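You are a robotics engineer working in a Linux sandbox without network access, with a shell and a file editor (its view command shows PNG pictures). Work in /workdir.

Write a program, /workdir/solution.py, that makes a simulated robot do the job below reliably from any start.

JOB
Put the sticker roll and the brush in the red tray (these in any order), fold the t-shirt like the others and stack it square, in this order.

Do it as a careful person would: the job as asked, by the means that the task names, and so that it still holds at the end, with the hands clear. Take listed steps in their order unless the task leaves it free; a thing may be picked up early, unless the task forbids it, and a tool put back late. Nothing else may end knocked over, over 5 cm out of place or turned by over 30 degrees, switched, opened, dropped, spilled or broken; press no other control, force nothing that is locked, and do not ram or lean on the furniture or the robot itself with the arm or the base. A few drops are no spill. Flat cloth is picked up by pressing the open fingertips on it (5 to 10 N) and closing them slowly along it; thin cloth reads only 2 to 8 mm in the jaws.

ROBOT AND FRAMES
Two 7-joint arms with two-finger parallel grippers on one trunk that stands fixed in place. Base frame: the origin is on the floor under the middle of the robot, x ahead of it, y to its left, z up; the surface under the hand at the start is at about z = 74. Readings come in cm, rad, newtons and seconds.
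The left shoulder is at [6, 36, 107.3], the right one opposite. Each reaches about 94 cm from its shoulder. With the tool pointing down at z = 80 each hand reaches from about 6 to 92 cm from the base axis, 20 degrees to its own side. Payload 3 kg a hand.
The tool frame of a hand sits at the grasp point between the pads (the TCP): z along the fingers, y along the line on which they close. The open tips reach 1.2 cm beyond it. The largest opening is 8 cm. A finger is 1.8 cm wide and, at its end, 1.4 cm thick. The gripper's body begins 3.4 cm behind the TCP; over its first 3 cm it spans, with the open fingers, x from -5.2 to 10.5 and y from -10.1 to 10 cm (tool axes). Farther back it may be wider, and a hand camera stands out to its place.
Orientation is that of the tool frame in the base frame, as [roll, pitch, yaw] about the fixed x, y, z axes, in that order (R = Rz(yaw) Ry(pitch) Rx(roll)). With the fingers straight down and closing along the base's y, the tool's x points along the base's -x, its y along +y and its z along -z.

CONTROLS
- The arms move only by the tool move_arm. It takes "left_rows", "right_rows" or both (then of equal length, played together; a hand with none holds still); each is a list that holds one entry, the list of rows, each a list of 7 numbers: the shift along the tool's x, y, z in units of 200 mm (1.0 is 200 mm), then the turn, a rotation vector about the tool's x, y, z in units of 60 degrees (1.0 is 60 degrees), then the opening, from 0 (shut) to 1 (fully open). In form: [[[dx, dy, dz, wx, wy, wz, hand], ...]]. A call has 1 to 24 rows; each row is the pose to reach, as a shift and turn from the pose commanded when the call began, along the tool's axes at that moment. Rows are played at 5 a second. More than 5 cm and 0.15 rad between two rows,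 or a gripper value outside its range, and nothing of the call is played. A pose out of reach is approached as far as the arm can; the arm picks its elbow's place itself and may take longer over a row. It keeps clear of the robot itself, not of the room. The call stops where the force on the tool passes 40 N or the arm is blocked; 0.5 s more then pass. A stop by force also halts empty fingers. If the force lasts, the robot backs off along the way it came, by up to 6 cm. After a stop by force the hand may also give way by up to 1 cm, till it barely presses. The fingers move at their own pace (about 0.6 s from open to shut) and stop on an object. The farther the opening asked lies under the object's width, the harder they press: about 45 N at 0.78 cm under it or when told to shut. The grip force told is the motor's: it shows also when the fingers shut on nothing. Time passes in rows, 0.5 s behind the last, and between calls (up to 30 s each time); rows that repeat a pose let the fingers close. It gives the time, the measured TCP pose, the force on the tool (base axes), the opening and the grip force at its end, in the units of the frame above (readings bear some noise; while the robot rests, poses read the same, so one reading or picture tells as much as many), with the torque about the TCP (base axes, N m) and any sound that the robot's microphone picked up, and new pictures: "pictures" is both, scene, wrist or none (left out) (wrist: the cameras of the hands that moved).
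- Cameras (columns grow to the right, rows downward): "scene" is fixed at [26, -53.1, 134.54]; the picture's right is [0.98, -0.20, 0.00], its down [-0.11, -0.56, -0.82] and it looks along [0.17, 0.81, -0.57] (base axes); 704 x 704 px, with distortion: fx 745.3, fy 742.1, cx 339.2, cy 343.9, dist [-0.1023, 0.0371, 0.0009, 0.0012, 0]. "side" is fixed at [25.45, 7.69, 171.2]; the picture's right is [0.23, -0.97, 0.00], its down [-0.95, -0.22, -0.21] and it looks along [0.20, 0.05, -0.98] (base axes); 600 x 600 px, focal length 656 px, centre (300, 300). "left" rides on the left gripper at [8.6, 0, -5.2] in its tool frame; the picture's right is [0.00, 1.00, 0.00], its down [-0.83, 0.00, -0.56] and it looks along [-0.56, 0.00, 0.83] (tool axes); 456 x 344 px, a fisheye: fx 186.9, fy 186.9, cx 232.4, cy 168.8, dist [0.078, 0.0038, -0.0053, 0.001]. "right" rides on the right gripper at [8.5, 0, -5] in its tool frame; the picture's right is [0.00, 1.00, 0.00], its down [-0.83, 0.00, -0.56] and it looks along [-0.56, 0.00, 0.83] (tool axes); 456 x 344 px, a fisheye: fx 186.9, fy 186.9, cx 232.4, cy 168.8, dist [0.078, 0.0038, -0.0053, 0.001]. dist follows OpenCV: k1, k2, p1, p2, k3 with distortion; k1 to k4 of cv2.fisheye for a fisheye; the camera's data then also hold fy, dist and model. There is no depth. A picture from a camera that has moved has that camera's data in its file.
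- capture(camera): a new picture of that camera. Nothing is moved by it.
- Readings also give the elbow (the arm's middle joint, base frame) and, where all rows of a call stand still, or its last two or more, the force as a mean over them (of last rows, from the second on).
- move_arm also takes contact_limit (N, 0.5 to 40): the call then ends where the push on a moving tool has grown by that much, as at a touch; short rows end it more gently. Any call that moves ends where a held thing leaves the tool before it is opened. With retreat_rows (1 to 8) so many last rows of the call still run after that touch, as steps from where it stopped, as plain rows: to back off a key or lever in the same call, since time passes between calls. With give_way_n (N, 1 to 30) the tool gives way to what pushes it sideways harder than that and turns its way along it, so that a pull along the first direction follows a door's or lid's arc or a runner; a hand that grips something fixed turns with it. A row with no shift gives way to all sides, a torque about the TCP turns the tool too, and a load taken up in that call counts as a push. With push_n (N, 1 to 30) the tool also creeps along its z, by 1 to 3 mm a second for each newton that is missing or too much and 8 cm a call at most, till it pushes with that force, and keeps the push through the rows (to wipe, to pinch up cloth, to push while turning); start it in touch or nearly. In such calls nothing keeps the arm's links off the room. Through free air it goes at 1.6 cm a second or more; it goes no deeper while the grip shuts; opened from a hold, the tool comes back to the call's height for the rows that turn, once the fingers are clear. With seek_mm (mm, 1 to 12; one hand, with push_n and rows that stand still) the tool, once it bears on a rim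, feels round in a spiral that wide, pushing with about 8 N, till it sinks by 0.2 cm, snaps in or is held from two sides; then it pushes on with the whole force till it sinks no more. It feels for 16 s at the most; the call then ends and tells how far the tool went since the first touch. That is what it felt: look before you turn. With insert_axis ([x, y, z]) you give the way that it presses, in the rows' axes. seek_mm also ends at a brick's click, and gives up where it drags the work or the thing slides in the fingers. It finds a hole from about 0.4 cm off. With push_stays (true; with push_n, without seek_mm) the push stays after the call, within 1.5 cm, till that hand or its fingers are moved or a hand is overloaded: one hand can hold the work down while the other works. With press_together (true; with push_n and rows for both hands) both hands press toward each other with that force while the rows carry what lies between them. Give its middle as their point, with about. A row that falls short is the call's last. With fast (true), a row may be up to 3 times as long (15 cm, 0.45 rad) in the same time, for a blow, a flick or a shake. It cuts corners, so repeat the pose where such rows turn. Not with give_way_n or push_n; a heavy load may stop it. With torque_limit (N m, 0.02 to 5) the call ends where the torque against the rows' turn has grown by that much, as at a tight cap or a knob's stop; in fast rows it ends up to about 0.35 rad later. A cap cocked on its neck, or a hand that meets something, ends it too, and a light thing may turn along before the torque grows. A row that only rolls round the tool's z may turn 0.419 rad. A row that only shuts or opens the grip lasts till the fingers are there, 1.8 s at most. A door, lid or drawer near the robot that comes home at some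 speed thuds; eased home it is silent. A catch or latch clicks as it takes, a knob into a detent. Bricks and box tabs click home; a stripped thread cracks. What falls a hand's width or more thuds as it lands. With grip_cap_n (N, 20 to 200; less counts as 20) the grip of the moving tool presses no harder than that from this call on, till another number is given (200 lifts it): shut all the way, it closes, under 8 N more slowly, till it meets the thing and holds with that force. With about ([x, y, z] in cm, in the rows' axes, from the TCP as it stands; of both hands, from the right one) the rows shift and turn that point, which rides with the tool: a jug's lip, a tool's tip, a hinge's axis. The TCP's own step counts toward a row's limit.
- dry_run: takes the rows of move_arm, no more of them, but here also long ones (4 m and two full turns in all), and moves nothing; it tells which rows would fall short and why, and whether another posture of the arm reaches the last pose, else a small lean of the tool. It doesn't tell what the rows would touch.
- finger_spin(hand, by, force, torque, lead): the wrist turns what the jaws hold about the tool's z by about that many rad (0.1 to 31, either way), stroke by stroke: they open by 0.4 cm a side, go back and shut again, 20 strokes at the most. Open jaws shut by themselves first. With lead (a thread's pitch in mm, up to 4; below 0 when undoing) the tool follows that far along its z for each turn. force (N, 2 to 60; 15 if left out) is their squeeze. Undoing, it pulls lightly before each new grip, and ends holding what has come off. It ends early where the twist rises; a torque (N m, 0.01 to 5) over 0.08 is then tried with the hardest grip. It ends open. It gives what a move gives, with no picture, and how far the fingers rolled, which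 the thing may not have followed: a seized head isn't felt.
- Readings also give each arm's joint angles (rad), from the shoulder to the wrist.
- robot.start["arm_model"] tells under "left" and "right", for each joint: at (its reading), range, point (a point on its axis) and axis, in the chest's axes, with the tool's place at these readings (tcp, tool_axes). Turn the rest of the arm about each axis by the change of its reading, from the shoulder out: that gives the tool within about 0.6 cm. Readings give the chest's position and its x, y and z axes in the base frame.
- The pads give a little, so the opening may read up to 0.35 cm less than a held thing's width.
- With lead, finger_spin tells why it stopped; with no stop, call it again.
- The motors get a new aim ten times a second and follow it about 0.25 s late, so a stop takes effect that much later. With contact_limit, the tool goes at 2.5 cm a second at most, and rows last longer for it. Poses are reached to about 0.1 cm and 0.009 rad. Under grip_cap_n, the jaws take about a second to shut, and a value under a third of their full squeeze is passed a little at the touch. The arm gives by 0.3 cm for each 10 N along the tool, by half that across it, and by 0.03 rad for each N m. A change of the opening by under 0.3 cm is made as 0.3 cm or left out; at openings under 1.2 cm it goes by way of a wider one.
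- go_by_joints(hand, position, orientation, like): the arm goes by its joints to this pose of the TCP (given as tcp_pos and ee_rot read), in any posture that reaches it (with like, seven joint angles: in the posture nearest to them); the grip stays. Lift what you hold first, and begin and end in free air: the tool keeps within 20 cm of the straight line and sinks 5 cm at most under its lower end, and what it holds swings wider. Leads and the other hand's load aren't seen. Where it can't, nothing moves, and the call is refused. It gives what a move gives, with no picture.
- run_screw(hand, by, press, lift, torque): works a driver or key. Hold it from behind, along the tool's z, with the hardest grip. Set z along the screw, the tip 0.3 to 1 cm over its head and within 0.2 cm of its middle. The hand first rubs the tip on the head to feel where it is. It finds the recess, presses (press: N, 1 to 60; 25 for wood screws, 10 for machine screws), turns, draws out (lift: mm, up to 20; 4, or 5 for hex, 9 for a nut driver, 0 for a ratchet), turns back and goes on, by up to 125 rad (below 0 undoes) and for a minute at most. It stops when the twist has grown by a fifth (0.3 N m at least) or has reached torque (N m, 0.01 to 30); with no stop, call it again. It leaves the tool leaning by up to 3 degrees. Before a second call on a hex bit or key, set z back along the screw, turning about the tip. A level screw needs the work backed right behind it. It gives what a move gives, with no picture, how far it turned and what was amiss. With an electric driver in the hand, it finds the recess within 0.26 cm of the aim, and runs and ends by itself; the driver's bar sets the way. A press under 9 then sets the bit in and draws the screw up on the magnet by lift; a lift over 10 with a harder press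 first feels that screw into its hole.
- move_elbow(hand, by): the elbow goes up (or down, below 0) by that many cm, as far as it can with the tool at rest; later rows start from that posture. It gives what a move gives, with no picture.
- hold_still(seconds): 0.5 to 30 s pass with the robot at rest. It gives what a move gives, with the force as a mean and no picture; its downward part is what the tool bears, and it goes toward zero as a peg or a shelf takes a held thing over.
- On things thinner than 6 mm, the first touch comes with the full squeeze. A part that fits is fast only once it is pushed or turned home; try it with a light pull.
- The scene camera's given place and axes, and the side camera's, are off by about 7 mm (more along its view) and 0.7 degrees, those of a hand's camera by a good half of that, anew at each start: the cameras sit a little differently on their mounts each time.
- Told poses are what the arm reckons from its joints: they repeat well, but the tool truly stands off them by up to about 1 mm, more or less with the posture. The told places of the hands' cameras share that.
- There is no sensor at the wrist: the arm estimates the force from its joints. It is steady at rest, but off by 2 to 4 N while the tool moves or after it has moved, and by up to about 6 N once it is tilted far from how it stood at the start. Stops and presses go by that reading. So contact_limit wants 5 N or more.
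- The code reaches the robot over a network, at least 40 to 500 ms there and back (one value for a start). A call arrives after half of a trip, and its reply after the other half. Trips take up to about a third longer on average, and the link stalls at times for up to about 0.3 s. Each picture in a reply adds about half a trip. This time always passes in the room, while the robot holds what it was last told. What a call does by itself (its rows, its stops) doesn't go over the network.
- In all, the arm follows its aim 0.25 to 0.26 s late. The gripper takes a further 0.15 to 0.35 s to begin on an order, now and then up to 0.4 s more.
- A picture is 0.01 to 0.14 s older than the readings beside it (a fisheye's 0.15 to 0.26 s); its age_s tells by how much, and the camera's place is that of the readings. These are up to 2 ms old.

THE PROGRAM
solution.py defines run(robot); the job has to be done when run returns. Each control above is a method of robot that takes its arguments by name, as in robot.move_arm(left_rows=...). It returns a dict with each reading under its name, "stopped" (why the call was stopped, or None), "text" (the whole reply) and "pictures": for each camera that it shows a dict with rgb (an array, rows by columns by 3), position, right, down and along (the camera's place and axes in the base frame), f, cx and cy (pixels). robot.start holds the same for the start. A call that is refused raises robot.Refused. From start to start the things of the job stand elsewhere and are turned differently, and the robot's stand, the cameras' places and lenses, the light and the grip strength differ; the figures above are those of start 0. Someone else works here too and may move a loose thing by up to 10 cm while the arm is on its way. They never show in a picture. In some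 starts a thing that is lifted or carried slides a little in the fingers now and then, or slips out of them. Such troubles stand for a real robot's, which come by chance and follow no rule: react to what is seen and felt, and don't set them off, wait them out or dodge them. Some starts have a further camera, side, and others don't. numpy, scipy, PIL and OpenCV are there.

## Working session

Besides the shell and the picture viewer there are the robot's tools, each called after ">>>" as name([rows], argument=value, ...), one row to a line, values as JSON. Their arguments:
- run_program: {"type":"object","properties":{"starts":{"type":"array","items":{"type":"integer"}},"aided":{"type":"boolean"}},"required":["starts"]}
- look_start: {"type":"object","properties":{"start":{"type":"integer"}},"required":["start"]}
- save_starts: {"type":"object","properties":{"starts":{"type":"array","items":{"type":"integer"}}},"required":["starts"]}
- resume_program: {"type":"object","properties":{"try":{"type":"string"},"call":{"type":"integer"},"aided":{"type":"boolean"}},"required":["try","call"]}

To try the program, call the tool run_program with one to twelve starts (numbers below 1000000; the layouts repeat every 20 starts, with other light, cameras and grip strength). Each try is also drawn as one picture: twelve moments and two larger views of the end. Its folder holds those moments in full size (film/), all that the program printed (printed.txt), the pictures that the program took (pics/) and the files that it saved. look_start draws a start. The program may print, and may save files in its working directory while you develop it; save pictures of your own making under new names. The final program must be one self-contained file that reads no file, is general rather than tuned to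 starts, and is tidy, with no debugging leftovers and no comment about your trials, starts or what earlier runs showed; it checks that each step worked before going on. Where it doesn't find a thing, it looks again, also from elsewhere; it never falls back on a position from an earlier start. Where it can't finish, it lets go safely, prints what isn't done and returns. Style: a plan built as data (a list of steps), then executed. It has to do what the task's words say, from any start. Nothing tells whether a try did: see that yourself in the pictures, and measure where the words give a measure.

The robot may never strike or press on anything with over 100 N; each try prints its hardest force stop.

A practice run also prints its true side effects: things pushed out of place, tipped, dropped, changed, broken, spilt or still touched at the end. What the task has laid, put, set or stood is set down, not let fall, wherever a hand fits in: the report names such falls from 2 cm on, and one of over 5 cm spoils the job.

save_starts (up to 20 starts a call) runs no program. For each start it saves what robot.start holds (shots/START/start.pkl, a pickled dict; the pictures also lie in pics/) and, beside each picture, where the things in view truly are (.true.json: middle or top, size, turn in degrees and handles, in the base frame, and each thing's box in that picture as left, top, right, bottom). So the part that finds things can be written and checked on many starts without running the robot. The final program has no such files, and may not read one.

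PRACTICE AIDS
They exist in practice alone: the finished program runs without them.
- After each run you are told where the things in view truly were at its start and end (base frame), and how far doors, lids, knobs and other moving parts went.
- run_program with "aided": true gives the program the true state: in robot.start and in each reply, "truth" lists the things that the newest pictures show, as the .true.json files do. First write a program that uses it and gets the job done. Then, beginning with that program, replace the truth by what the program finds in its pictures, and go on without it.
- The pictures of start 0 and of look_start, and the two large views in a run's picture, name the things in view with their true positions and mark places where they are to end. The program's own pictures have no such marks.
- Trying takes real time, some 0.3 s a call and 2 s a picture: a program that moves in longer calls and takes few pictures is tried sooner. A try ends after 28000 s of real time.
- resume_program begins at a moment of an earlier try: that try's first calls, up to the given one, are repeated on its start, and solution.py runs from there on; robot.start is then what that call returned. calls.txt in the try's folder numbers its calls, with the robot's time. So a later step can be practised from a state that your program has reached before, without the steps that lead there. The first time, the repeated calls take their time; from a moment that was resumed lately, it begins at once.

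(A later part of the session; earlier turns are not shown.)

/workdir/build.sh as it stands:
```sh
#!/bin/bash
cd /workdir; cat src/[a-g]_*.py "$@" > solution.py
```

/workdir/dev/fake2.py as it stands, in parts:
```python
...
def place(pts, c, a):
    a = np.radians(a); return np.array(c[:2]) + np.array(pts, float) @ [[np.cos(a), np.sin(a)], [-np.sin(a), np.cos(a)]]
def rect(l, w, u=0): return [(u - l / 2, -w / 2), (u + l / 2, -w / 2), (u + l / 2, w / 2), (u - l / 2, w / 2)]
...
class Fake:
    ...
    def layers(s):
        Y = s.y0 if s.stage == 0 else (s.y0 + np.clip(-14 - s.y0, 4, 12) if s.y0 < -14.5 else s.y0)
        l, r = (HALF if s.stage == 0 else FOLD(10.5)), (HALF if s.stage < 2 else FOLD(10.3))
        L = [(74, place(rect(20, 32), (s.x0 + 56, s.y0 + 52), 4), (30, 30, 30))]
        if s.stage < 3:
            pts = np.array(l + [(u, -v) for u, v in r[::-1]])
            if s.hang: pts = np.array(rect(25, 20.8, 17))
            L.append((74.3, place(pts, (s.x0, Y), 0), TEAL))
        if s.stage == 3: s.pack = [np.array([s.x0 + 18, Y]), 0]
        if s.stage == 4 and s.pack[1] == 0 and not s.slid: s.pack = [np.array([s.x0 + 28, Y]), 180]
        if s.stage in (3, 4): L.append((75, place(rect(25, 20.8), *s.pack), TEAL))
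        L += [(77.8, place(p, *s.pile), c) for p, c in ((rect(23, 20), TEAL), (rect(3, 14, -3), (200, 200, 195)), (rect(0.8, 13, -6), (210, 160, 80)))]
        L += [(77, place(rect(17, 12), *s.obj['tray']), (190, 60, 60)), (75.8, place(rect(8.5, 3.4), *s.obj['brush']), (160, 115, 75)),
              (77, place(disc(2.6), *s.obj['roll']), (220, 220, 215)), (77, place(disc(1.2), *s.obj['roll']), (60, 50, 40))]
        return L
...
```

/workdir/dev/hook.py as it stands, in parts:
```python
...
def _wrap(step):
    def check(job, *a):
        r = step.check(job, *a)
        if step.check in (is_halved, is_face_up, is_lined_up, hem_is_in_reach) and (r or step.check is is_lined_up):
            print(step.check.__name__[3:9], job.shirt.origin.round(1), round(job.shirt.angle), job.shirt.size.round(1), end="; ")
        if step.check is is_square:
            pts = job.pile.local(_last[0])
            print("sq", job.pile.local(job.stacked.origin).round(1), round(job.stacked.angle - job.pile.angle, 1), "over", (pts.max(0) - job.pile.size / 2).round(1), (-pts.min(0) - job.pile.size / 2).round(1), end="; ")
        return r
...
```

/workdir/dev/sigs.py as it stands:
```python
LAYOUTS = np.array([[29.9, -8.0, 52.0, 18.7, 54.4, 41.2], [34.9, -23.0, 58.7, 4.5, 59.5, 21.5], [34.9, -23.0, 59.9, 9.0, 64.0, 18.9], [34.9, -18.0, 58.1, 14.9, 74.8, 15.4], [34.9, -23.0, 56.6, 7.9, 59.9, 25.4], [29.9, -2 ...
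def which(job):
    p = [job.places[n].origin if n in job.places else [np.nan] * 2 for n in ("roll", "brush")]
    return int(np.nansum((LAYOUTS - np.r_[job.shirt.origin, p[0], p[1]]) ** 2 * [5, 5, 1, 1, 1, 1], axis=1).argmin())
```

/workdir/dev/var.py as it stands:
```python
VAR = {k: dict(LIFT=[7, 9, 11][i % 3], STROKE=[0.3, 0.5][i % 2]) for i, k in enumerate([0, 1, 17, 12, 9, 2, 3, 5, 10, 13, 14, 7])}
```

```bash
cd /workdir; python3 - <<'EOF'
f='dev/fake2.py'; s=open(f).read()
s=s.replace("        L += [(77.8,","        if s.stage == 4: L += [(75, place(p, *s.pack), c) for p, c in ((rect(3, 14, -3), (200, 200, 195)), (rect(0.8, 13, -6), (210, 160, 80)))]\n        L += [(77.8,")
open(f,'w').write(s)
EOF
sed -i 's/step.check.__name__\[3:9\]/step.check.__name__[-7:]/' dev/hook.py; ./build.sh dev/sigs.py dev/var.py dev/hook.py; cd /tmp/w/r; python3 /workdir/dev/fake2.py 0 12 17 2>&1 | tail -30
```

```text
layout 0 {'LIFT': 7, 'STROKE': 0.3}
n_reach [30.  -7.9] 0 [50.2 20.8]; _halved [35.4 -8.1] 0 [25.  20.8]; face_up [70.4 -8. ] 180 [25.1 20.7]; ined_up [70.4 -8. ] 180 [25.1 20.7]; ined_up [ 61.  -45.2] 10 [25.1 20.8]; sq [-0.   0.1] 0.2 over [-0.7 -0.6] [-0.6 -0.6]; Done
== 0 time 275 [('roll', [-4.1, 0.0], 30), ('brush', [3.1, 0.0], 90)]
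layout 12 {'LIFT': 7, 'STROKE': 0.5}
_halved [ 30.4 -14. ] 0 [25.  20.6]; face_up [ 65.3 -14. ] -180 [25.  20.8]; ined_up [ 65.4 -14. ] -180 [25.  20.8]; ined_up [ 55.9 -60.2] 10 [25.1 20.8]; sq [-0.  0.] -0.1 over [-0.7 -0.6] [-0.7 -0.6]; Not done: bring the hem within reach
== 12 time 323 [('roll', [-4.0, -0.0], 30), ('brush', [3.1, -0.0], 90)]
layout 17 {'LIFT': 11, 'STROKE': 0.3}
n_reach [ 34.9 -12.8] 0 [50.1 20.8]; _halved [ 40.4 -12.9] 0 [25.1 20.7]; face_up [ 75.4 -13. ] -180 [25.2 20.8]; ined_up [ 75.4 -13.1] -181 [25.1 20.8]; ined_up [ 66.  -50.2] 10 [25.2 20.8]; sq [-0.  0.] 0.1 over [-0.7 -0.6] [-0.6 -0.6]; Done
== 17 time 274 [('roll', [2.5, 0.0], 30), ('brush', [-3.1, 0.1], 90)]
```

>>> run_program(starts=[100,101,117,112,109,102,103,105,110,113,114,107])

```text
start 100: the program ran to its end; ended at 308 s after 153 calls; force stops 0; side effects: none; picture: runs/015_start100/film.png
truly, at the start (base frame, cm): sticker roll middle [52.0, 18.7, 75.5], turned 73.0 degrees; red tray top [38.0, 28.0, 74.4], turned 90.0 degrees; brush middle [54.4, 41.2, 75.2], turned -155.0 degrees; teal t-shirt middle [55.9, -8.0, 74.2], its own corners (two of the hem, then the upper outer ends) [[29.9, -26.2, 74.2], [29.9, 10.2, 74.3], [68.6, 19.5, 74.3], [68.6, -35.4, 74.3]], the middle of its top edge [78.3, -8.0, 74.2], 100% lying open; red tray middle [38.0, 28.0, 75.5], turned -90.0 degrees
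truly, at the end (base frame, cm): sticker roll middle [38.1, 32.1, 75.9], turned 53.0 degrees; red tray top [38.0, 28.0, 74.4], turned 90.0 degrees; brush middle [37.9, 24.9, 75.6], turned 180.0 degrees; teal t-shirt middle [42.3, -48.2, 79.2], its own corners (two of the hem, then the upper outer ends) [[54.8, -41.9, 79.0], [55.9, -52.6, 79.2], [44.7, -41.6, 79.6], [45.3, -54.9, 79.1]], the middle of its top edge [52.7, -50.0, 78.7], 29% lying open; red tray middle [38.0, 28.0, 75.5], turned -90.0 degrees; box lid middle [86.0, 44.0, 84.2], turned -86.0 degrees
layout 0 {'LIFT': 7, 'STROKE': 0.3}
touch 75.2; touch 75.2; n_reach [29.7 -8.5] 0 [49.8 20.5]; _halved [35.2 -9.2] 1 [25.4 21.1]; face_up [71.9 -8.4] 178 [24.3 20.9]; ined_up [71.8 -8.4] 179 [23.8 20.9]; SHORT 238.8 None travel [('r', [74.0, -48.0, 101.0], [75.0, -48.0, 102.0]), ('l', [50.0, 21.0, 98.0], [50.0, 21.0, 98.0])]
ined_up [ 58.7 -48.2] -1 [24. 21.]; SHORT 245.2 None travel [('r', [73.0, -48.0, 101.0], [75.0, -48.0, 102.0]), ('l', [50.0, 21.0, 98.0], [50.0, 21.0, 98.0])]
sq [ 1.  -1.4] -8.8 over [2.1 0.1] [0.1 1.7]; sq [ 0.8 -1.2] -7.6 over [1.8 0.5] [0.3 1. ]; sq [ 0.7 -0.9] -5.0 over [1.8 1. ] [0.4 0.4]; Not done: square it on the pile

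start 101: the program ran to its end; ended at 350 s after 152 calls; force stops 0; side effects: none; picture: runs/015_start101/film.png
truly, at the start (base frame, cm): sticker roll middle [58.7, 4.5, 75.5], turned 97.0 degrees; red tray top [43.0, 13.0, 74.4], turned 90.0 degrees; brush middle [59.5, 21.5, 75.2], turned -55.0 degrees; teal t-shirt middle [60.9, -23.0, 74.2], its own corners (two of the hem, then the upper outer ends) [[34.9, -41.2, 74.2], [34.9, -4.8, 74.3], [73.6, 4.5, 74.3], [73.6, -50.4, 74.3]], the middle of its top edge [83.3, -23.0, 74.2], 100% lying open; red tray middle [43.0, 13.0, 75.5], turned -90.0 degrees; box lid middle [91.0, 29.0, 84.2], turned -86.0 degrees; shoe box middle [91.0, 29.0, 79.8], turned -86.0 degrees
truly, at the end (base frame, cm): sticker roll middle [42.5, 16.6, 75.9], turned 76.0 degrees; red tray top [43.0, 13.0, 74.4], turned 90.0 degrees; brush middle [42.8, 10.0, 75.6], turned 0.0 degrees; teal t-shirt middle [47.7, -61.5, 79.2], its own corners (two of the hem, then the upper outer ends) [[62.0, -59.2, 78.6], [59.4, -69.0, 79.1], [49.4, -54.6, 79.5], [48.0, -69.3, 80.0]], the middle of its top edge [58.4, -63.7, 79.5], 28% lying open; red tray middle [43.0, 13.0, 75.5], turned -90.0 degrees; folded teal t-shirt middle [48.6, -61.2, 77.1], turned -97.0 degrees; folded teal t-shirt middle [49.6, -61.6, 75.0], turned -100.0 degrees; box lid middle [91.0, 29.0, 84.2], turned -86.0 degrees
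layout 1 {'LIFT': 9, 'STROKE': 0.5}
touch 75.2; touch 75.2; n_reach [ 34.3 -14.4] 0 [49.8 20.6]; _halved [ 39.3 -15. ] -1 [25.2 20.5]; face_up [ 77.1 -16.1] 175 [24.1 20.6]; ined_up [ 77.1 -16.1] 175 [24.2 20.7]; ined_up [ 64.8 -62.5] -10 [24.2 21.1]; SHORT 275.5 None travel [('r', [70.0, -60.0, 101.0], [71.0, -60.0, 102.0]), ('l', [50.0, 21.0, 98.0], [50.0, 21.0, 98.0])]
sq [0.3 0. ] -6.8 over [1.6 0.1] [1.  0.9]; sq [0.3 0.2] -5.3 over [1.5 0.1] [0.9 0.8]; sq [0.3 0.2] -4.2 over [1.5 0.2] [0.8 0.9]; Not done: square it on the pile

start 117: the program ran to its end; ended at 309 s after 153 calls; force stops 0; side effects: none; picture: runs/015_start117/film.png
truly, at the start (base frame, cm): sticker roll middle [60.1, 15.3, 75.5], turned 63.0 degrees; red tray top [43.0, 23.0, 74.4], turned 90.0 degrees; brush middle [62.5, 25.3, 75.2], turned 26.0 degrees; teal t-shirt middle [60.9, -13.0, 74.2], its own corners (two of the hem, then the upper outer ends) [[34.9, -31.2, 74.2], [34.9, 5.2, 74.3], [73.6, 14.5, 74.3], [73.6, -40.5, 74.3]], the middle of its top edge [83.3, -13.0, 74.2], 100% lying open; red tray middle [43.0, 23.0, 75.5], turned -90.0 degrees; box lid middle [91.0, 39.0, 84.2], turned -86.0 degrees
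truly, at the end (base frame, cm): sticker roll middle [43.2, 20.6, 75.9], turned 44.0 degrees; red tray top [43.0, 23.0, 74.4], turned 90.0 degrees; brush middle [42.9, 26.3, 75.6], turned -1.0 degrees; teal t-shirt middle [56.9, -55.3, 79.3], its own corners (two of the hem, then the upper outer ends) [[64.6, -44.6, 79.1], [70.6, -55.2, 79.3], [56.0, -47.7, 79.7], [62.6, -60.2, 79.1]], the middle of its top edge [67.6, -51.8, 78.9], 28% lying open; red tray middle [43.0, 23.0, 75.5], turned -90.0 degrees; folded teal t-shirt middle [57.1, -55.8, 77.1], turned -66.0 degrees; folded teal t-shirt middle [57.9, -54.9, 75.0], turned -68.0 degrees
layout 17 {'LIFT': 11, 'STROKE': 0.3}
touch 75.1; touch 75.3; n_reach [ 34.5 -13. ] 0 [50.  20.4]; _halved [ 39.3 -12.6] -4 [24.1 21.4]; face_up [ 75.4 -14.9] 178 [24.5 21.4]; ined_up [ 75.2 -14.8] 178 [24.5 21.4]; SHORT 236.0 None travel [('r', [77.0, -43.0, 99.0], [76.0, -43.0, 102.0]), ('l', [50.0, 21.0, 98.0], [50.0, 21.0, 98.0])]
ined_up [ 72.  -49.1] 28 [24.7 21.9]; SHORT 241.5 None travel [('r', [74.0, -44.0, 101.0], [76.0, -42.0, 102.0]), ('l', [50.0, 21.0, 98.0], [50.0, 21.0, 98.0])]
sq [ 0.6 -0.7] -7.0 over [1.8 1.2] [0.7 0.2]; sq [ 0.6 -0.5] -7.4 over [1.7 1.3] [0.5 0.2]; sq [ 0.6 -0.3] -5.2 over [1.8 1.2] [0.6 0.2]; Not done: square it on the pile

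start 112: the program ran to its end; ended at 354 s after 166 calls; force stops 0; side effects: none; picture: runs/015_start112/film.png
truly, at the start (base frame, cm): sticker roll middle [51.2, 10.7, 75.5], turned 172.0 degrees; red tray top [33.0, 13.0, 74.4], turned 90.0 degrees; brush middle [46.0, 20.5, 75.2], turned -118.0 degrees; teal t-shirt middle [50.9, -23.0, 74.2], its own corners (two of the hem, then the upper outer ends) [[24.9, -41.2, 74.2], [24.9, -4.8, 74.3], [63.6, 4.5, 74.3], [63.6, -50.5, 74.3]], the middle of its top edge [73.3, -23.0, 74.2], 100% lying open; box lid middle [81.0, 29.0, 84.2], turned -86.0 degrees; shoe box middle [81.0, 29.0, 79.8], turned -86.0 degrees; red tray middle [33.0, 13.0, 75.5], turned -90.0 degrees
truly, at the end (base frame, cm): sticker roll middle [33.1, 17.2, 75.9], turned 151.0 degrees; red tray top [33.0, 13.0, 74.4], turned 90.0 degrees; brush middle [33.4, 9.9, 75.6], turned 0.0 degrees; teal t-shirt middle [40.5, -63.9, 79.3], its own corners (two of the hem, then the upper outer ends) [[53.3, -60.2, 78.7], [52.7, -66.4, 79.5], [42.4, -57.5, 79.5], [42.1, -72.0, 79.2]], the middle of its top edge [52.2, -65.1, 80.2], 26% lying open; red tray middle [33.0, 13.0, 75.5], turned -90.0 degrees; box lid middle [81.0, 29.0, 84.2], turned -86.0 degrees; folded teal t-shirt middle [41.6, -63.8, 77.1], turned -89.0 degrees; folded teal t-shirt middle [42.7, -63.4, 75.0], turned -91.0 degrees; shoe box middle [81.0, 29.0, 79.8], turned -86.0 degrees
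layout 12 {'LIFT': 7, 'STROKE': 0.5}
touch 75.3; touch 75.2; n_reach [ 32.8 -13.4] -2 [49.6 20.1]; _halved [ 37.7 -13.7] -1 [25.4 20.1]; face_up [ 76.1 -15. ] 174 [24.5 19.8]; ined_up [ 76.  -15.1] 174 [24.4 19.8]; ined_up [ 58. -64.] 6 [24.4 20.2]; ined_up [ 57.9 -63.7] 3 [24.5 20.2]; sq [-0.2 -1.3] -12.6 over [1.  0.4] [1.4 1.1]; sq [-0.2 -1. ] -9.6 over [0.9 0.2] [1.3 0.8]; sq [-0.3 -0.4] -5.6 over [0.7 0.2] [ 1.2 -0. ]; Not done: square it on the pile

start 109: the program ran to its end; ended at 336 s after 166 calls; force stops 0; side effects: none; picture: runs/015_start109/film.png
truly, at the start (base frame, cm): sticker roll middle [36.0, 33.6, 75.5], turned 97.0 degrees; red tray top [33.0, 18.0, 74.4], turned 90.0 degrees; brush middle [56.0, 21.8, 75.2], turned 162.0 degrees; teal t-shirt middle [50.9, -18.0, 74.2], its own corners (two of the hem, then the upper outer ends) [[24.9, -36.2, 74.2], [24.9, 0.2, 74.3], [63.6, 9.5, 74.3], [63.6, -45.5, 74.3]], the middle of its top edge [73.3, -18.0, 74.2], 100% lying open; box lid middle [81.0, 34.0, 84.2], turned -86.0 degrees; red tray middle [33.0, 18.0, 75.5], turned -90.0 degrees; shoe box middle [81.0, 34.0, 79.8], turned -86.0 degrees
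truly, at the end (base frame, cm): sticker roll middle [33.0, 20.4, 75.9], turned 76.0 degrees; red tray top [33.0, 18.0, 74.4], turned 90.0 degrees; brush middle [33.1, 14.6, 75.6], turned 180.0 degrees; teal t-shirt middle [38.6, -58.2, 79.1], its own corners (two of the hem, then the upper outer ends) [[50.7, -50.6, 76.6], [53.7, -64.7, 76.5], [38.2, -51.5, 79.6], [40.7, -64.4, 78.9]], the middle of its top edge [47.8, -55.6, 78.7], 30% lying open; red tray middle [33.0, 18.0, 75.5], turned -90.0 degrees; folded teal t-shirt middle [37.9, -58.0, 77.1], turned -82.0 degrees; folded teal t-shirt middle [39.1, -56.9, 75.0], turned -84.0 degrees; box lid middle [81.0, 34.0, 84.2], turned -86.0 degrees; shoe box middle [81.0, 34.0, 79.8], turned -86.0 degrees
layout 9 {'LIFT': 9, 'STROKE': 0.3}
touch 75.2; touch 75.3; n_reach [ 32.6 -14.3] 0 [50.  21.7]; _halved [ 38.  -16.1] 5 [25.6 22. ]; face_up [ 74.3 -11.9] -170 [23.9 21.6]; ined_up [ 74.4 -12. ] -170 [23.8 21.5]; ined_up [ 54.4 -55.3] 3 [23.7 22. ]; ined_up [ 54.  -55.6] 5 [23.7 21.9]; sq [1.  0.9] -4.8 over [1.9 0.6] [-0.1  1.5]; sq [1.  0.9] -3.7 over [1.9 0.6] [-0.2  1.5]; sq [1.  0.1] -6.3 over [2.  0.6] [-0.1  1.5]; Not done: square it on the pile

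start 102: the program ran to its end; ended at 330 s after 149 calls; force stops 0; side effects: none; picture: runs/015_start102/film.png
truly, at the start (base frame, cm): sticker roll middle [59.9, 9.1, 75.5], turned 88.0 degrees; red tray top [43.0, 13.0, 74.4], turned 90.0 degrees; brush middle [64.0, 18.9, 75.2], turned 26.0 degrees; teal t-shirt middle [60.9, -23.0, 74.2], its own corners (two of the hem, then the upper outer ends) [[34.9, -41.2, 74.2], [34.9, -4.8, 74.3], [73.6, 4.5, 74.3], [73.6, -50.4, 74.3]], the middle of its top edge [83.3, -23.0, 74.2], 100% lying open; red tray middle [43.0, 13.0, 75.5], turned -90.0 degrees; folded teal t-shirt middle [51.9, -65.7, 77.1], turned -97.0 degrees; folded teal t-shirt middle [52.9, -66.0, 75.0], turned -100.0 degrees; box lid middle [91.0, 29.0, 84.2], turned -86.0 degrees
truly, at the end (base frame, cm): sticker roll middle [42.8, 16.6, 75.9], turned 69.0 degrees; red tray top [43.0, 13.0, 74.4], turned 90.0 degrees; brush middle [43.1, 10.0, 75.6], turned 0.0 degrees; teal t-shirt middle [51.6, -66.1, 79.4], its own corners (two of the hem, then the upper outer ends) [[65.2, -65.6, 79.0], [62.3, -72.7, 79.1], [54.4, -59.1, 79.8], [53.8, -73.5, 79.8]], the middle of its top edge [62.2, -67.0, 78.8], 25% lying open; red tray middle [43.0, 13.0, 75.5], turned -90.0 degrees; folded teal t-shirt middle [51.9, -65.7, 77.1], turned -97.0 degrees; folded teal t-shirt middle [52.9, -66.0, 75.0], turned -100.0 degrees; box lid middle [91.0, 29.0, 84.2], turned -86.0 degrees
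layout 2 {'LIFT': 11, 'STROKE': 0.5}
touch 75.2; touch 75.2; n_reach [ 34.1 -13.9] -1 [49.6 19.6]; _halved [ 39.4 -15.7] 1 [25.1 19.5]; face_up [ 75.6 -15.5] 179 [24.6 19.3]; ined_up [ 75.5 -15.5] -181 [24.5 19.3]; ined_up [ 68.1 -67.8] -4 [23.5 19.6]; SHORT 262.8 None travel [('r', [70.0, -63.0, 101.0], [71.0, -62.0, 102.0]), ('l', [50.0, 21.0, 98.0], [50.0, 21.0, 98.0])]
sq [ 0.5 -0.3] -8.0 over [ 1.6 -0.7] [0.7 1.1]; sq [ 0.5 -0.3] -5.4 over [ 1.7 -0.6] [0.6 1.1]; sq [ 0.5 -0.2] -5.1 over [ 1.6 -0.7] [0.6 1.2]; Not done: square it on the pile

start 103: the program ran to its end; ended at 306 s after 159 calls; force stops 0; side effects: none; picture: runs/015_start103/film.png
truly, at the start (base frame, cm): sticker roll middle [58.1, 15.0, 75.5], turned 82.0 degrees; red tray top [43.0, 18.0, 74.4], turned 90.0 degrees; brush middle [74.8, 15.4, 75.2], turned -83.0 degrees; teal t-shirt middle [60.9, -18.0, 74.2], its own corners (two of the hem, then the upper outer ends) [[34.9, -36.2, 74.2], [34.9, 0.2, 74.3], [73.6, 9.5, 74.3], [73.6, -45.4, 74.3]], the middle of its top edge [83.3, -18.0, 74.2], 100% lying open; red tray middle [43.0, 18.0, 75.5], turned -90.0 degrees; box lid middle [91.0, 34.0, 84.2], turned -86.0 degrees; folded teal t-shirt middle [46.4, -50.5, 77.1], turned -92.0 degrees; folded teal t-shirt middle [47.3, -50.4, 75.0], turned -94.0 degrees; shoe box middle [91.0, 34.0, 79.8], turned -86.0 degrees
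truly, at the end (base frame, cm): sticker roll middle [42.8, 21.8, 75.9], turned 61.0 degrees; red tray top [43.0, 18.0, 74.4], turned 90.0 degrees; brush middle [43.1, 14.8, 75.6], turned -179.0 degrees; teal t-shirt middle [46.2, -50.2, 79.3], its own corners (two of the hem, then the upper outer ends) [[58.9, -45.9, 78.4], [59.2, -54.4, 78.6], [47.2, -43.2, 79.5], [48.0, -57.2, 80.0]], the middle of its top edge [57.7, -49.6, 78.8], 27% lying open; red tray middle [43.0, 18.0, 75.5], turned -90.0 degrees; folded teal t-shirt middle [46.0, -50.5, 77.1], turned -92.0 degrees; folded teal t-shirt middle [47.2, -50.4, 75.0], turned -94.0 degrees; box lid middle [91.0, 34.0, 84.2], turned -86.0 degrees
layout 3 {'LIFT': 7, 'STROKE': 0.3}
touch 75.2; touch 75.2; n_reach [ 34.3 -14.8] 1 [50.1 20. ]; _halved [ 39.4 -15.9] 1 [25.3 19.8]; face_up [ 78.7 -15.5] 175 [25. 20.]; ined_up [ 78.5 -15.6] 175 [24.7 19.9]; SHORT 228.5 None travel [('r', [74.0, -50.0, 100.0], [75.0, -50.0, 102.0]), ('l', [50.0, 21.0, 98.0], [50.0, 21.0, 98.0])]
ined_up [ 62.6 -51.2] 5 [23.9 20.1]; SHORT 240.2 None travel [('r', [74.0, -50.0, 100.0], [75.0, -50.0, 102.0]), ('l', [50.0, 21.0, 98.0], [50.0, 21.0, 98.0])]
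ined_up [ 62.5 -50.7] 1 [23.9 20.1]; SHORT 246.4 None travel [('r', [73.0, -50.0, 101.0], [75.0, -49.0, 102.0]), ('l', [50.0, 21.0, 98.0], [50.0, 21.0, 98.0])]
sq [0.3 0.5] -5.8 over [1.1 0.5] [ 0.4 -0.5]; sq [0.2 0.5] -3.2 over [0.8 0.5] [ 0.5 -0.5]; sq [0.2 0.4] -4.1 over [0.9 0.4] [ 0.4 -0.4]; Not done: square it on the pile

start 105: the program ran to its end; ended at 314 s after 159 calls; force stops 0; side effects: none; picture: runs/015_start105/film.png
truly, at the start (base frame, cm): sticker roll middle [65.5, 8.5, 75.5], turned -83.0 degrees; red tray top [38.0, 13.0, 74.4], turned 90.0 degrees; brush middle [53.2, 7.6, 75.2], turned 74.0 degrees; teal t-shirt middle [55.9, -23.0, 74.2], its own corners (two of the hem, then the upper outer ends) [[29.9, -41.2, 74.2], [29.9, -4.8, 74.3], [68.6, 4.5, 74.3], [68.6, -50.4, 74.3]], the middle of its top edge [78.3, -23.0, 74.2], 100% lying open; red tray middle [38.0, 13.0, 75.5], turned -90.0 degrees; box lid middle [86.0, 29.0, 84.2], turned -86.0 degrees; shoe box middle [86.0, 29.0, 79.8], turned -86.0 degrees
truly, at the end (base frame, cm): sticker roll middle [38.0, 17.0, 75.9], turned -103.0 degrees; red tray top [38.0, 13.0, 74.4], turned 90.0 degrees; brush middle [37.9, 10.0, 75.6], turned -180.0 degrees; teal t-shirt middle [47.0, -64.8, 79.2], its own corners (two of the hem, then the upper outer ends) [[59.0, -57.9, 79.1], [59.4, -67.2, 79.1], [48.8, -57.7, 79.5], [49.9, -72.5, 79.3]], the middle of its top edge [59.1, -64.4, 78.9], 27% lying open; red tray middle [38.0, 13.0, 75.5], turned -90.0 degrees; folded teal t-shirt middle [47.8, -64.8, 77.1], turned -84.0 degrees; folded teal t-shirt middle [49.1, -63.8, 75.0], turned -86.0 degrees; box lid middle [86.0, 29.0, 84.2], turned -86.0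 degrees; shoe box middle [86.0, 29.0, 79.8], turned -86.0 degrees
layout 5 {'LIFT': 9, 'STROKE': 0.5}
touch 75.1; touch 75.1; n_reach [ 32.3 -13.9] 0 [49.8 20.6]; _halved [ 38.2 -13.2] -1 [24.9 20.8]; face_up [ 73.6 -13.8] 182 [25. 20.]; ined_up [ 73.7 -13.8] 182 [25. 20.]; SHORT 248.7 None travel [('r', [72.0, -58.0, 100.0], [72.0, -58.0, 102.0]), ('l', [50.0, 21.0, 98.0], [50.0, 21.0, 98.0])]
ined_up [ 63.8 -63.2] 9 [24.2 20.4]; SHORT 253.9 None travel [('r', [71.0, -59.0, 101.0], [72.0, -58.0, 102.0]), ('l', [50.0, 21.0, 98.0], [50.0, 21.0, 98.0])]
sq [-0.  -0.2] -6.8 over [1.4 1.2] [1.4 0. ]; sq [ 0.1 -0.1] -4.6 over [1.3 1.1] [1.2 0. ]; sq [ 0.1 -0.1] -3.9 over [1.4 1.2] [ 1.1 -0. ]; Not done: square it on the pile

start 110: the program ran to its end; ended at 332 s after 160 calls; force stops 0; side effects: none; picture: runs/015_start110/film.png
truly, at the start (base frame, cm): sticker roll middle [42.2, 23.0, 75.5], turned 29.0 degrees; red tray top [48.8, 38.5, 74.4], turned 79.0 degrees; brush middle [63.7, 34.6, 75.2], turned 157.0 degrees; teal t-shirt middle [60.9, -8.0, 74.2], its own corners (two of the hem, then the upper outer ends) [[34.9, -26.2, 74.2], [34.9, 10.2, 74.3], [73.6, 19.5, 74.3], [73.6, -35.5, 74.3]], the middle of its top edge [83.3, -8.0, 74.2], 100% lying open; red tray middle [48.8, 38.5, 75.5], turned -101.0 degrees
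truly, at the end (base frame, cm): sticker roll middle [49.7, 42.2, 75.9], turned -1.0 degrees; red tray top [48.8, 38.5, 74.4], turned 79.0 degrees; brush middle [48.2, 35.7, 75.6], turned 169.0 degrees; teal t-shirt middle [57.0, -50.3, 79.3], its own corners (two of the hem, then the upper outer ends) [[70.4, -41.9, 79.2], [69.9, -53.4, 78.8], [58.6, -45.0, 79.2], [59.7, -56.0, 79.3]], the middle of its top edge [68.3, -49.1, 78.9], 28% lying open; red tray middle [48.8, 38.5, 75.5], turned -101.0 degrees; folded teal t-shirt middle [57.0, -50.0, 77.1], turned -90.0 degrees; folded teal t-shirt middle [57.9, -49.6, 75.0], turned -92.0 degrees
layout 10 {'LIFT': 11, 'STROKE': 0.3}
touch 75.2; touch 75.2; n_reach [34.5 -9.3] 4 [49.  20.9]; _halved [39.7 -9. ] 4 [25.1 20.6]; face_up [75.9 -5.9] 191 [21.9 20.4]; SHORT 218.1 None travel [('r', [69.0, -9.0, 102.0], [70.0, -8.0, 102.0]), ('l', [50.0, 21.0, 98.0], [50.0, 21.0, 98.0])]
ined_up [75.8 -5.9] 190 [21.9 20.5]; SHORT 246.8 None travel [('r', [75.0, -48.0, 100.0], [75.0, -47.0, 102.0]), ('l', [50.0, 21.0, 98.0], [50.0, 21.0, 98.0])]
ined_up [ 73.4 -48. ] -10 [22.9 20.4]; SHORT 260.4 None travel [('r', [77.0, -48.0, 99.0], [75.0, -47.0, 102.0]), ('l', [50.0, 21.0, 98.0], [50.0, 21.0, 98.0])]
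ined_up [ 72.9 -49.4] -4 [23.7 20.4]; SHORT 272.9 None travel [('r', [77.0, -48.0, 99.0], [75.0, -47.0, 102.0]), ('l', [50.0, 21.0, 98.0], [50.0, 21.0, 98.0])]
ined_up [ 72.9 -49.8] -2 [23.6 20.3]; SHORT 278.6 None travel [('r', [73.0, -48.0, 101.0], [75.0, -47.0, 102.0]), ('l', [50.0, 21.0, 98.0], [50.0, 21.0, 98.0])]
sq [ 1.  -0.3] 3.1 over [2.1 1.2] [ 0.2 -0.1]; sq [ 1.  -0.7] 2.2 over [2.1 1.2] [ 0.1 -0.1]; Done

start 113: the program ran to its end; ended at 340 s after 170 calls; force stops 0; side effects: none; picture: runs/015_start113/film.png
truly, at the start (base frame, cm): sticker roll middle [49.3, 17.7, 75.5], turned 119.0 degrees; red tray top [33.0, 23.0, 74.4], turned 90.0 degrees; brush middle [49.7, 35.6, 75.2], turned 87.0 degrees; teal t-shirt middle [50.9, -13.0, 74.2], its own corners (two of the hem, then the upper outer ends) [[24.9, -31.2, 74.2], [24.9, 5.2, 74.3], [63.6, 14.5, 74.3], [63.6, -40.5, 74.3]], the middle of its top edge [73.3, -13.0, 74.2], 100% lying open; red tray middle [33.0, 23.0, 75.5], turned -90.0 degrees; box lid middle [81.0, 39.0, 84.2], turned -86.0 degrees
truly, at the end (base frame, cm): sticker roll middle [33.1, 25.2, 75.9], turned 100.0 degrees; red tray top [33.0, 23.0, 74.4], turned 90.0 degrees; brush middle [33.1, 19.9, 75.6], turned 179.0 degrees; teal t-shirt middle [45.8, -56.6, 79.2], its own corners (two of the hem, then the upper outer ends) [[58.1, -51.1, 79.1], [59.5, -58.5, 79.1], [45.8, -49.6, 79.7], [49.0, -64.3, 79.1]], the middle of its top edge [56.9, -56.1, 79.5], 27% lying open; red tray middle [33.0, 23.0, 75.5], turned -90.0 degrees; folded teal t-shirt middle [47.6, -55.5, 75.0], turned -83.0 degrees; box lid middle [81.0, 39.0, 84.2], turned -86.0 degrees; shoe box middle [81.0, 39.0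, 79.8], turned -86.0 degrees
layout 13 {'LIFT': 7, 'STROKE': 0.5}
Trying to put the brush in the tray: the brush is not in the fingers
touch 75.2; touch 75.6; n_reach [ 31.3 -12.2] -1 [49.8 20.1]; _halved [ 36.8 -12. ] -2 [26.1 20.2]; face_up [ 75.5 -13.2] 177 [24.5 20.2]; ined_up [ 75.5 -13.2] 178 [24.3 20.2]; SHORT 272.0 None travel [('r', [74.0, -51.0, 101.0], [74.0, -51.0, 102.0]), ('l', [50.0, 21.0, 98.0], [50.0, 21.0, 98.0])]
ined_up [ 62.3 -54.1] 12 [24.  20.5]; SHORT 278.1 None travel [('r', [73.0, -51.0, 101.0], [74.0, -50.0, 102.0]), ('l', [50.0, 21.0, 98.0], [50.0, 21.0, 98.0])]
sq [ 0.4 -1.1] -8.0 over [1.2 0.4] [0.5 0.5]; sq [ 0.3 -0.9] -6.9 over [1.1 0.5] [0.5 0.2]; sq [ 0.4 -0.7] -5.9 over [1.2 0.6] [ 0.4 -0.3]; Not done: square it on the pile

start 114: the program ran to its end; ended at 349 s after 145 calls; force stops 0; side effects: none; picture: runs/015_start114/film.png
truly, at the start (base frame, cm): sticker roll middle [62.6, 15.5, 75.5], turned -146.0 degrees; red tray top [36.5, 17.7, 74.4], turned 2.0 degrees; brush middle [52.8, 9.6, 75.2], turned 4.0 degrees; teal t-shirt middle [50.9, -23.0, 74.2], its own corners (two of the hem, then the upper outer ends) [[24.9, -41.2, 74.2], [24.9, -4.8, 74.3], [63.6, 4.5, 74.3], [63.6, -50.4, 74.3]], the middle of its top edge [73.3, -23.0, 74.2], 100% lying open; box lid middle [81.0, 29.0, 84.2], turned -86.0 degrees; shoe box middle [81.0, 29.0, 79.8], turned -86.0 degrees; red tray middle [36.5, 17.7, 75.5], turned -178.0 degrees
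truly, at the end (base frame, cm): sticker roll middle [40.6, 17.8, 75.9], turned -143.0 degrees; red tray top [36.5, 17.7, 74.4], turned 2.0 degrees; brush middle [33.4, 17.7, 75.6], turned -88.0 degrees; teal t-shirt middle [44.6, -64.0, 79.2], its own corners (two of the hem, then the upper outer ends) [[57.6, -61.1, 78.5], [57.8, -73.2, 77.0], [46.2, -57.1, 79.6], [47.0, -70.9, 79.2]], the middle of its top edge [55.1, -64.7, 79.4], 28% lying open; red tray middle [36.5, 17.7, 75.5], turned -178.0 degrees; box lid middle [81.0, 29.0, 84.2], turned -86.0 degrees; folded teal t-shirt middle [44.5, -64.2, 77.1], turned -93.0 degrees; folded teal t-shirt middle [45.5, -64.2, 75.0], turned -96.0 degrees; shoe box middle [81.0, 29.0, 79.8], turned -86.0 degrees
layout 14 {'LIFT': 9, 'STROKE': 0.3}
touch 75.2; touch 75.3; n_reach [ 32.5 -13.9] 0 [49.7 20.3]; _halved [ 37.8 -15.2] -1 [25.5 20.8]; face_up [ 77.5 -12.8] 187 [23.9 20.6]; ined_up [ 77.5 -12.8] 187 [23.8 20.6]; ined_up [ 60.9 -64.7] -6 [23.3 20.9]; sq [0.5 0.1] -1.6 over [1.4 0.9] [0.3 0.4]; Done

start 107: the program ran to its end; ended at 306 s after 152 calls; force stops 0; side effects: none; picture: runs/015_start107/film.png
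truly, at the start (base frame, cm): sticker roll middle [60.4, 18.7, 75.5], turned -51.0 degrees; red tray top [38.0, 23.0, 74.4], turned 90.0 degrees; brush middle [65.0, 30.4, 75.2], turned 111.0 degrees; teal t-shirt middle [55.9, -13.0, 74.2], its own corners (two of the hem, then the upper outer ends) [[29.9, -31.2, 74.2], [29.9, 5.2, 74.3], [68.6, 14.5, 74.3], [68.6, -40.4, 74.3]], the middle of its top edge [78.3, -13.0, 74.2], 100% lying open; red tray middle [38.0, 23.0, 75.5], turned -90.0 degrees
truly, at the end (base frame, cm): sticker roll middle [38.1, 20.6, 75.9], turned -71.0 degrees; red tray top [38.0, 23.0, 74.4], turned 90.0 degrees; brush middle [38.2, 26.2, 75.6], turned 180.0 degrees; teal t-shirt middle [52.9, -56.3, 79.2], its own corners (two of the hem, then the upper outer ends) [[62.4, -46.4, 78.6], [66.9, -54.8, 78.1], [50.2, -49.0, 79.5], [57.6, -62.1, 79.1]], the middle of its top edge [63.2, -52.6, 78.8], 28% lying open; red tray middle [38.0, 23.0, 75.5], turned -90.0 degrees; folded teal t-shirt middle [52.3, -56.1, 77.1], turned -64.0 degrees; folded teal t-shirt middle [53.0, -55.2, 75.0], turned -66.0 degrees; box lid middle [86.0, 39.0, 84.2], turned -86.0 degrees
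layout 7 {'LIFT': 11, 'STROKE': 0.5}
touch 75.2; touch 75.3; n_reach [ 29.4 -12.6] 0 [49.8 20.5]; _halved [ 34.9 -13.5] 1 [25.  21.9]; face_up [ 70.1 -13. ] 181 [23.8 21.2]; ined_up [ 70.1 -13. ] 181 [23.8 21.2]; SHORT 237.9 None travel [('r', [75.0, -43.0, 100.0], [76.0, -43.0, 102.0]), ('l', [50.0, 21.0, 98.0], [50.0, 21.0, 98.0])]
ined_up [ 66.8 -48.9] 30 [23.3 21.3]; SHORT 243.8 None travel [('r', [74.0, -44.0, 101.0], [76.0, -42.0, 102.0]), ('l', [50.0, 21.0, 98.0], [50.0, 21.0, 98.0])]
sq [ 0.8 -0.1] -9.9 over [ 1.6 -0.3] [-0.1  0.5]; sq [0.9 0.1] -7.0 over [ 1.5 -0.3] [-0.3  0.4]; sq [0.9 0.2] -6.6 over [ 1.6 -0.3] [-0.3  0.5]; Not done: square it on the pile
```

```bash
cd /workdir; python3 dev/show.py 015:100,101,102,103,105,107 1 270 is_halved#-1:17,is_face_up#-1:17,stack#-1:20,is_square#0:17,is_square#-1:17,side_view:raw; cp v/a.jpg v/b.jpg; python3 dev/show.py 015:109,110,112,113,114,117 1 270 is_halved#-1:17,is_face_up#-1:17,stack#-1:20,is_square#0:17,is_square#-1:17,side_view:raw
```

```text
(no output)
```

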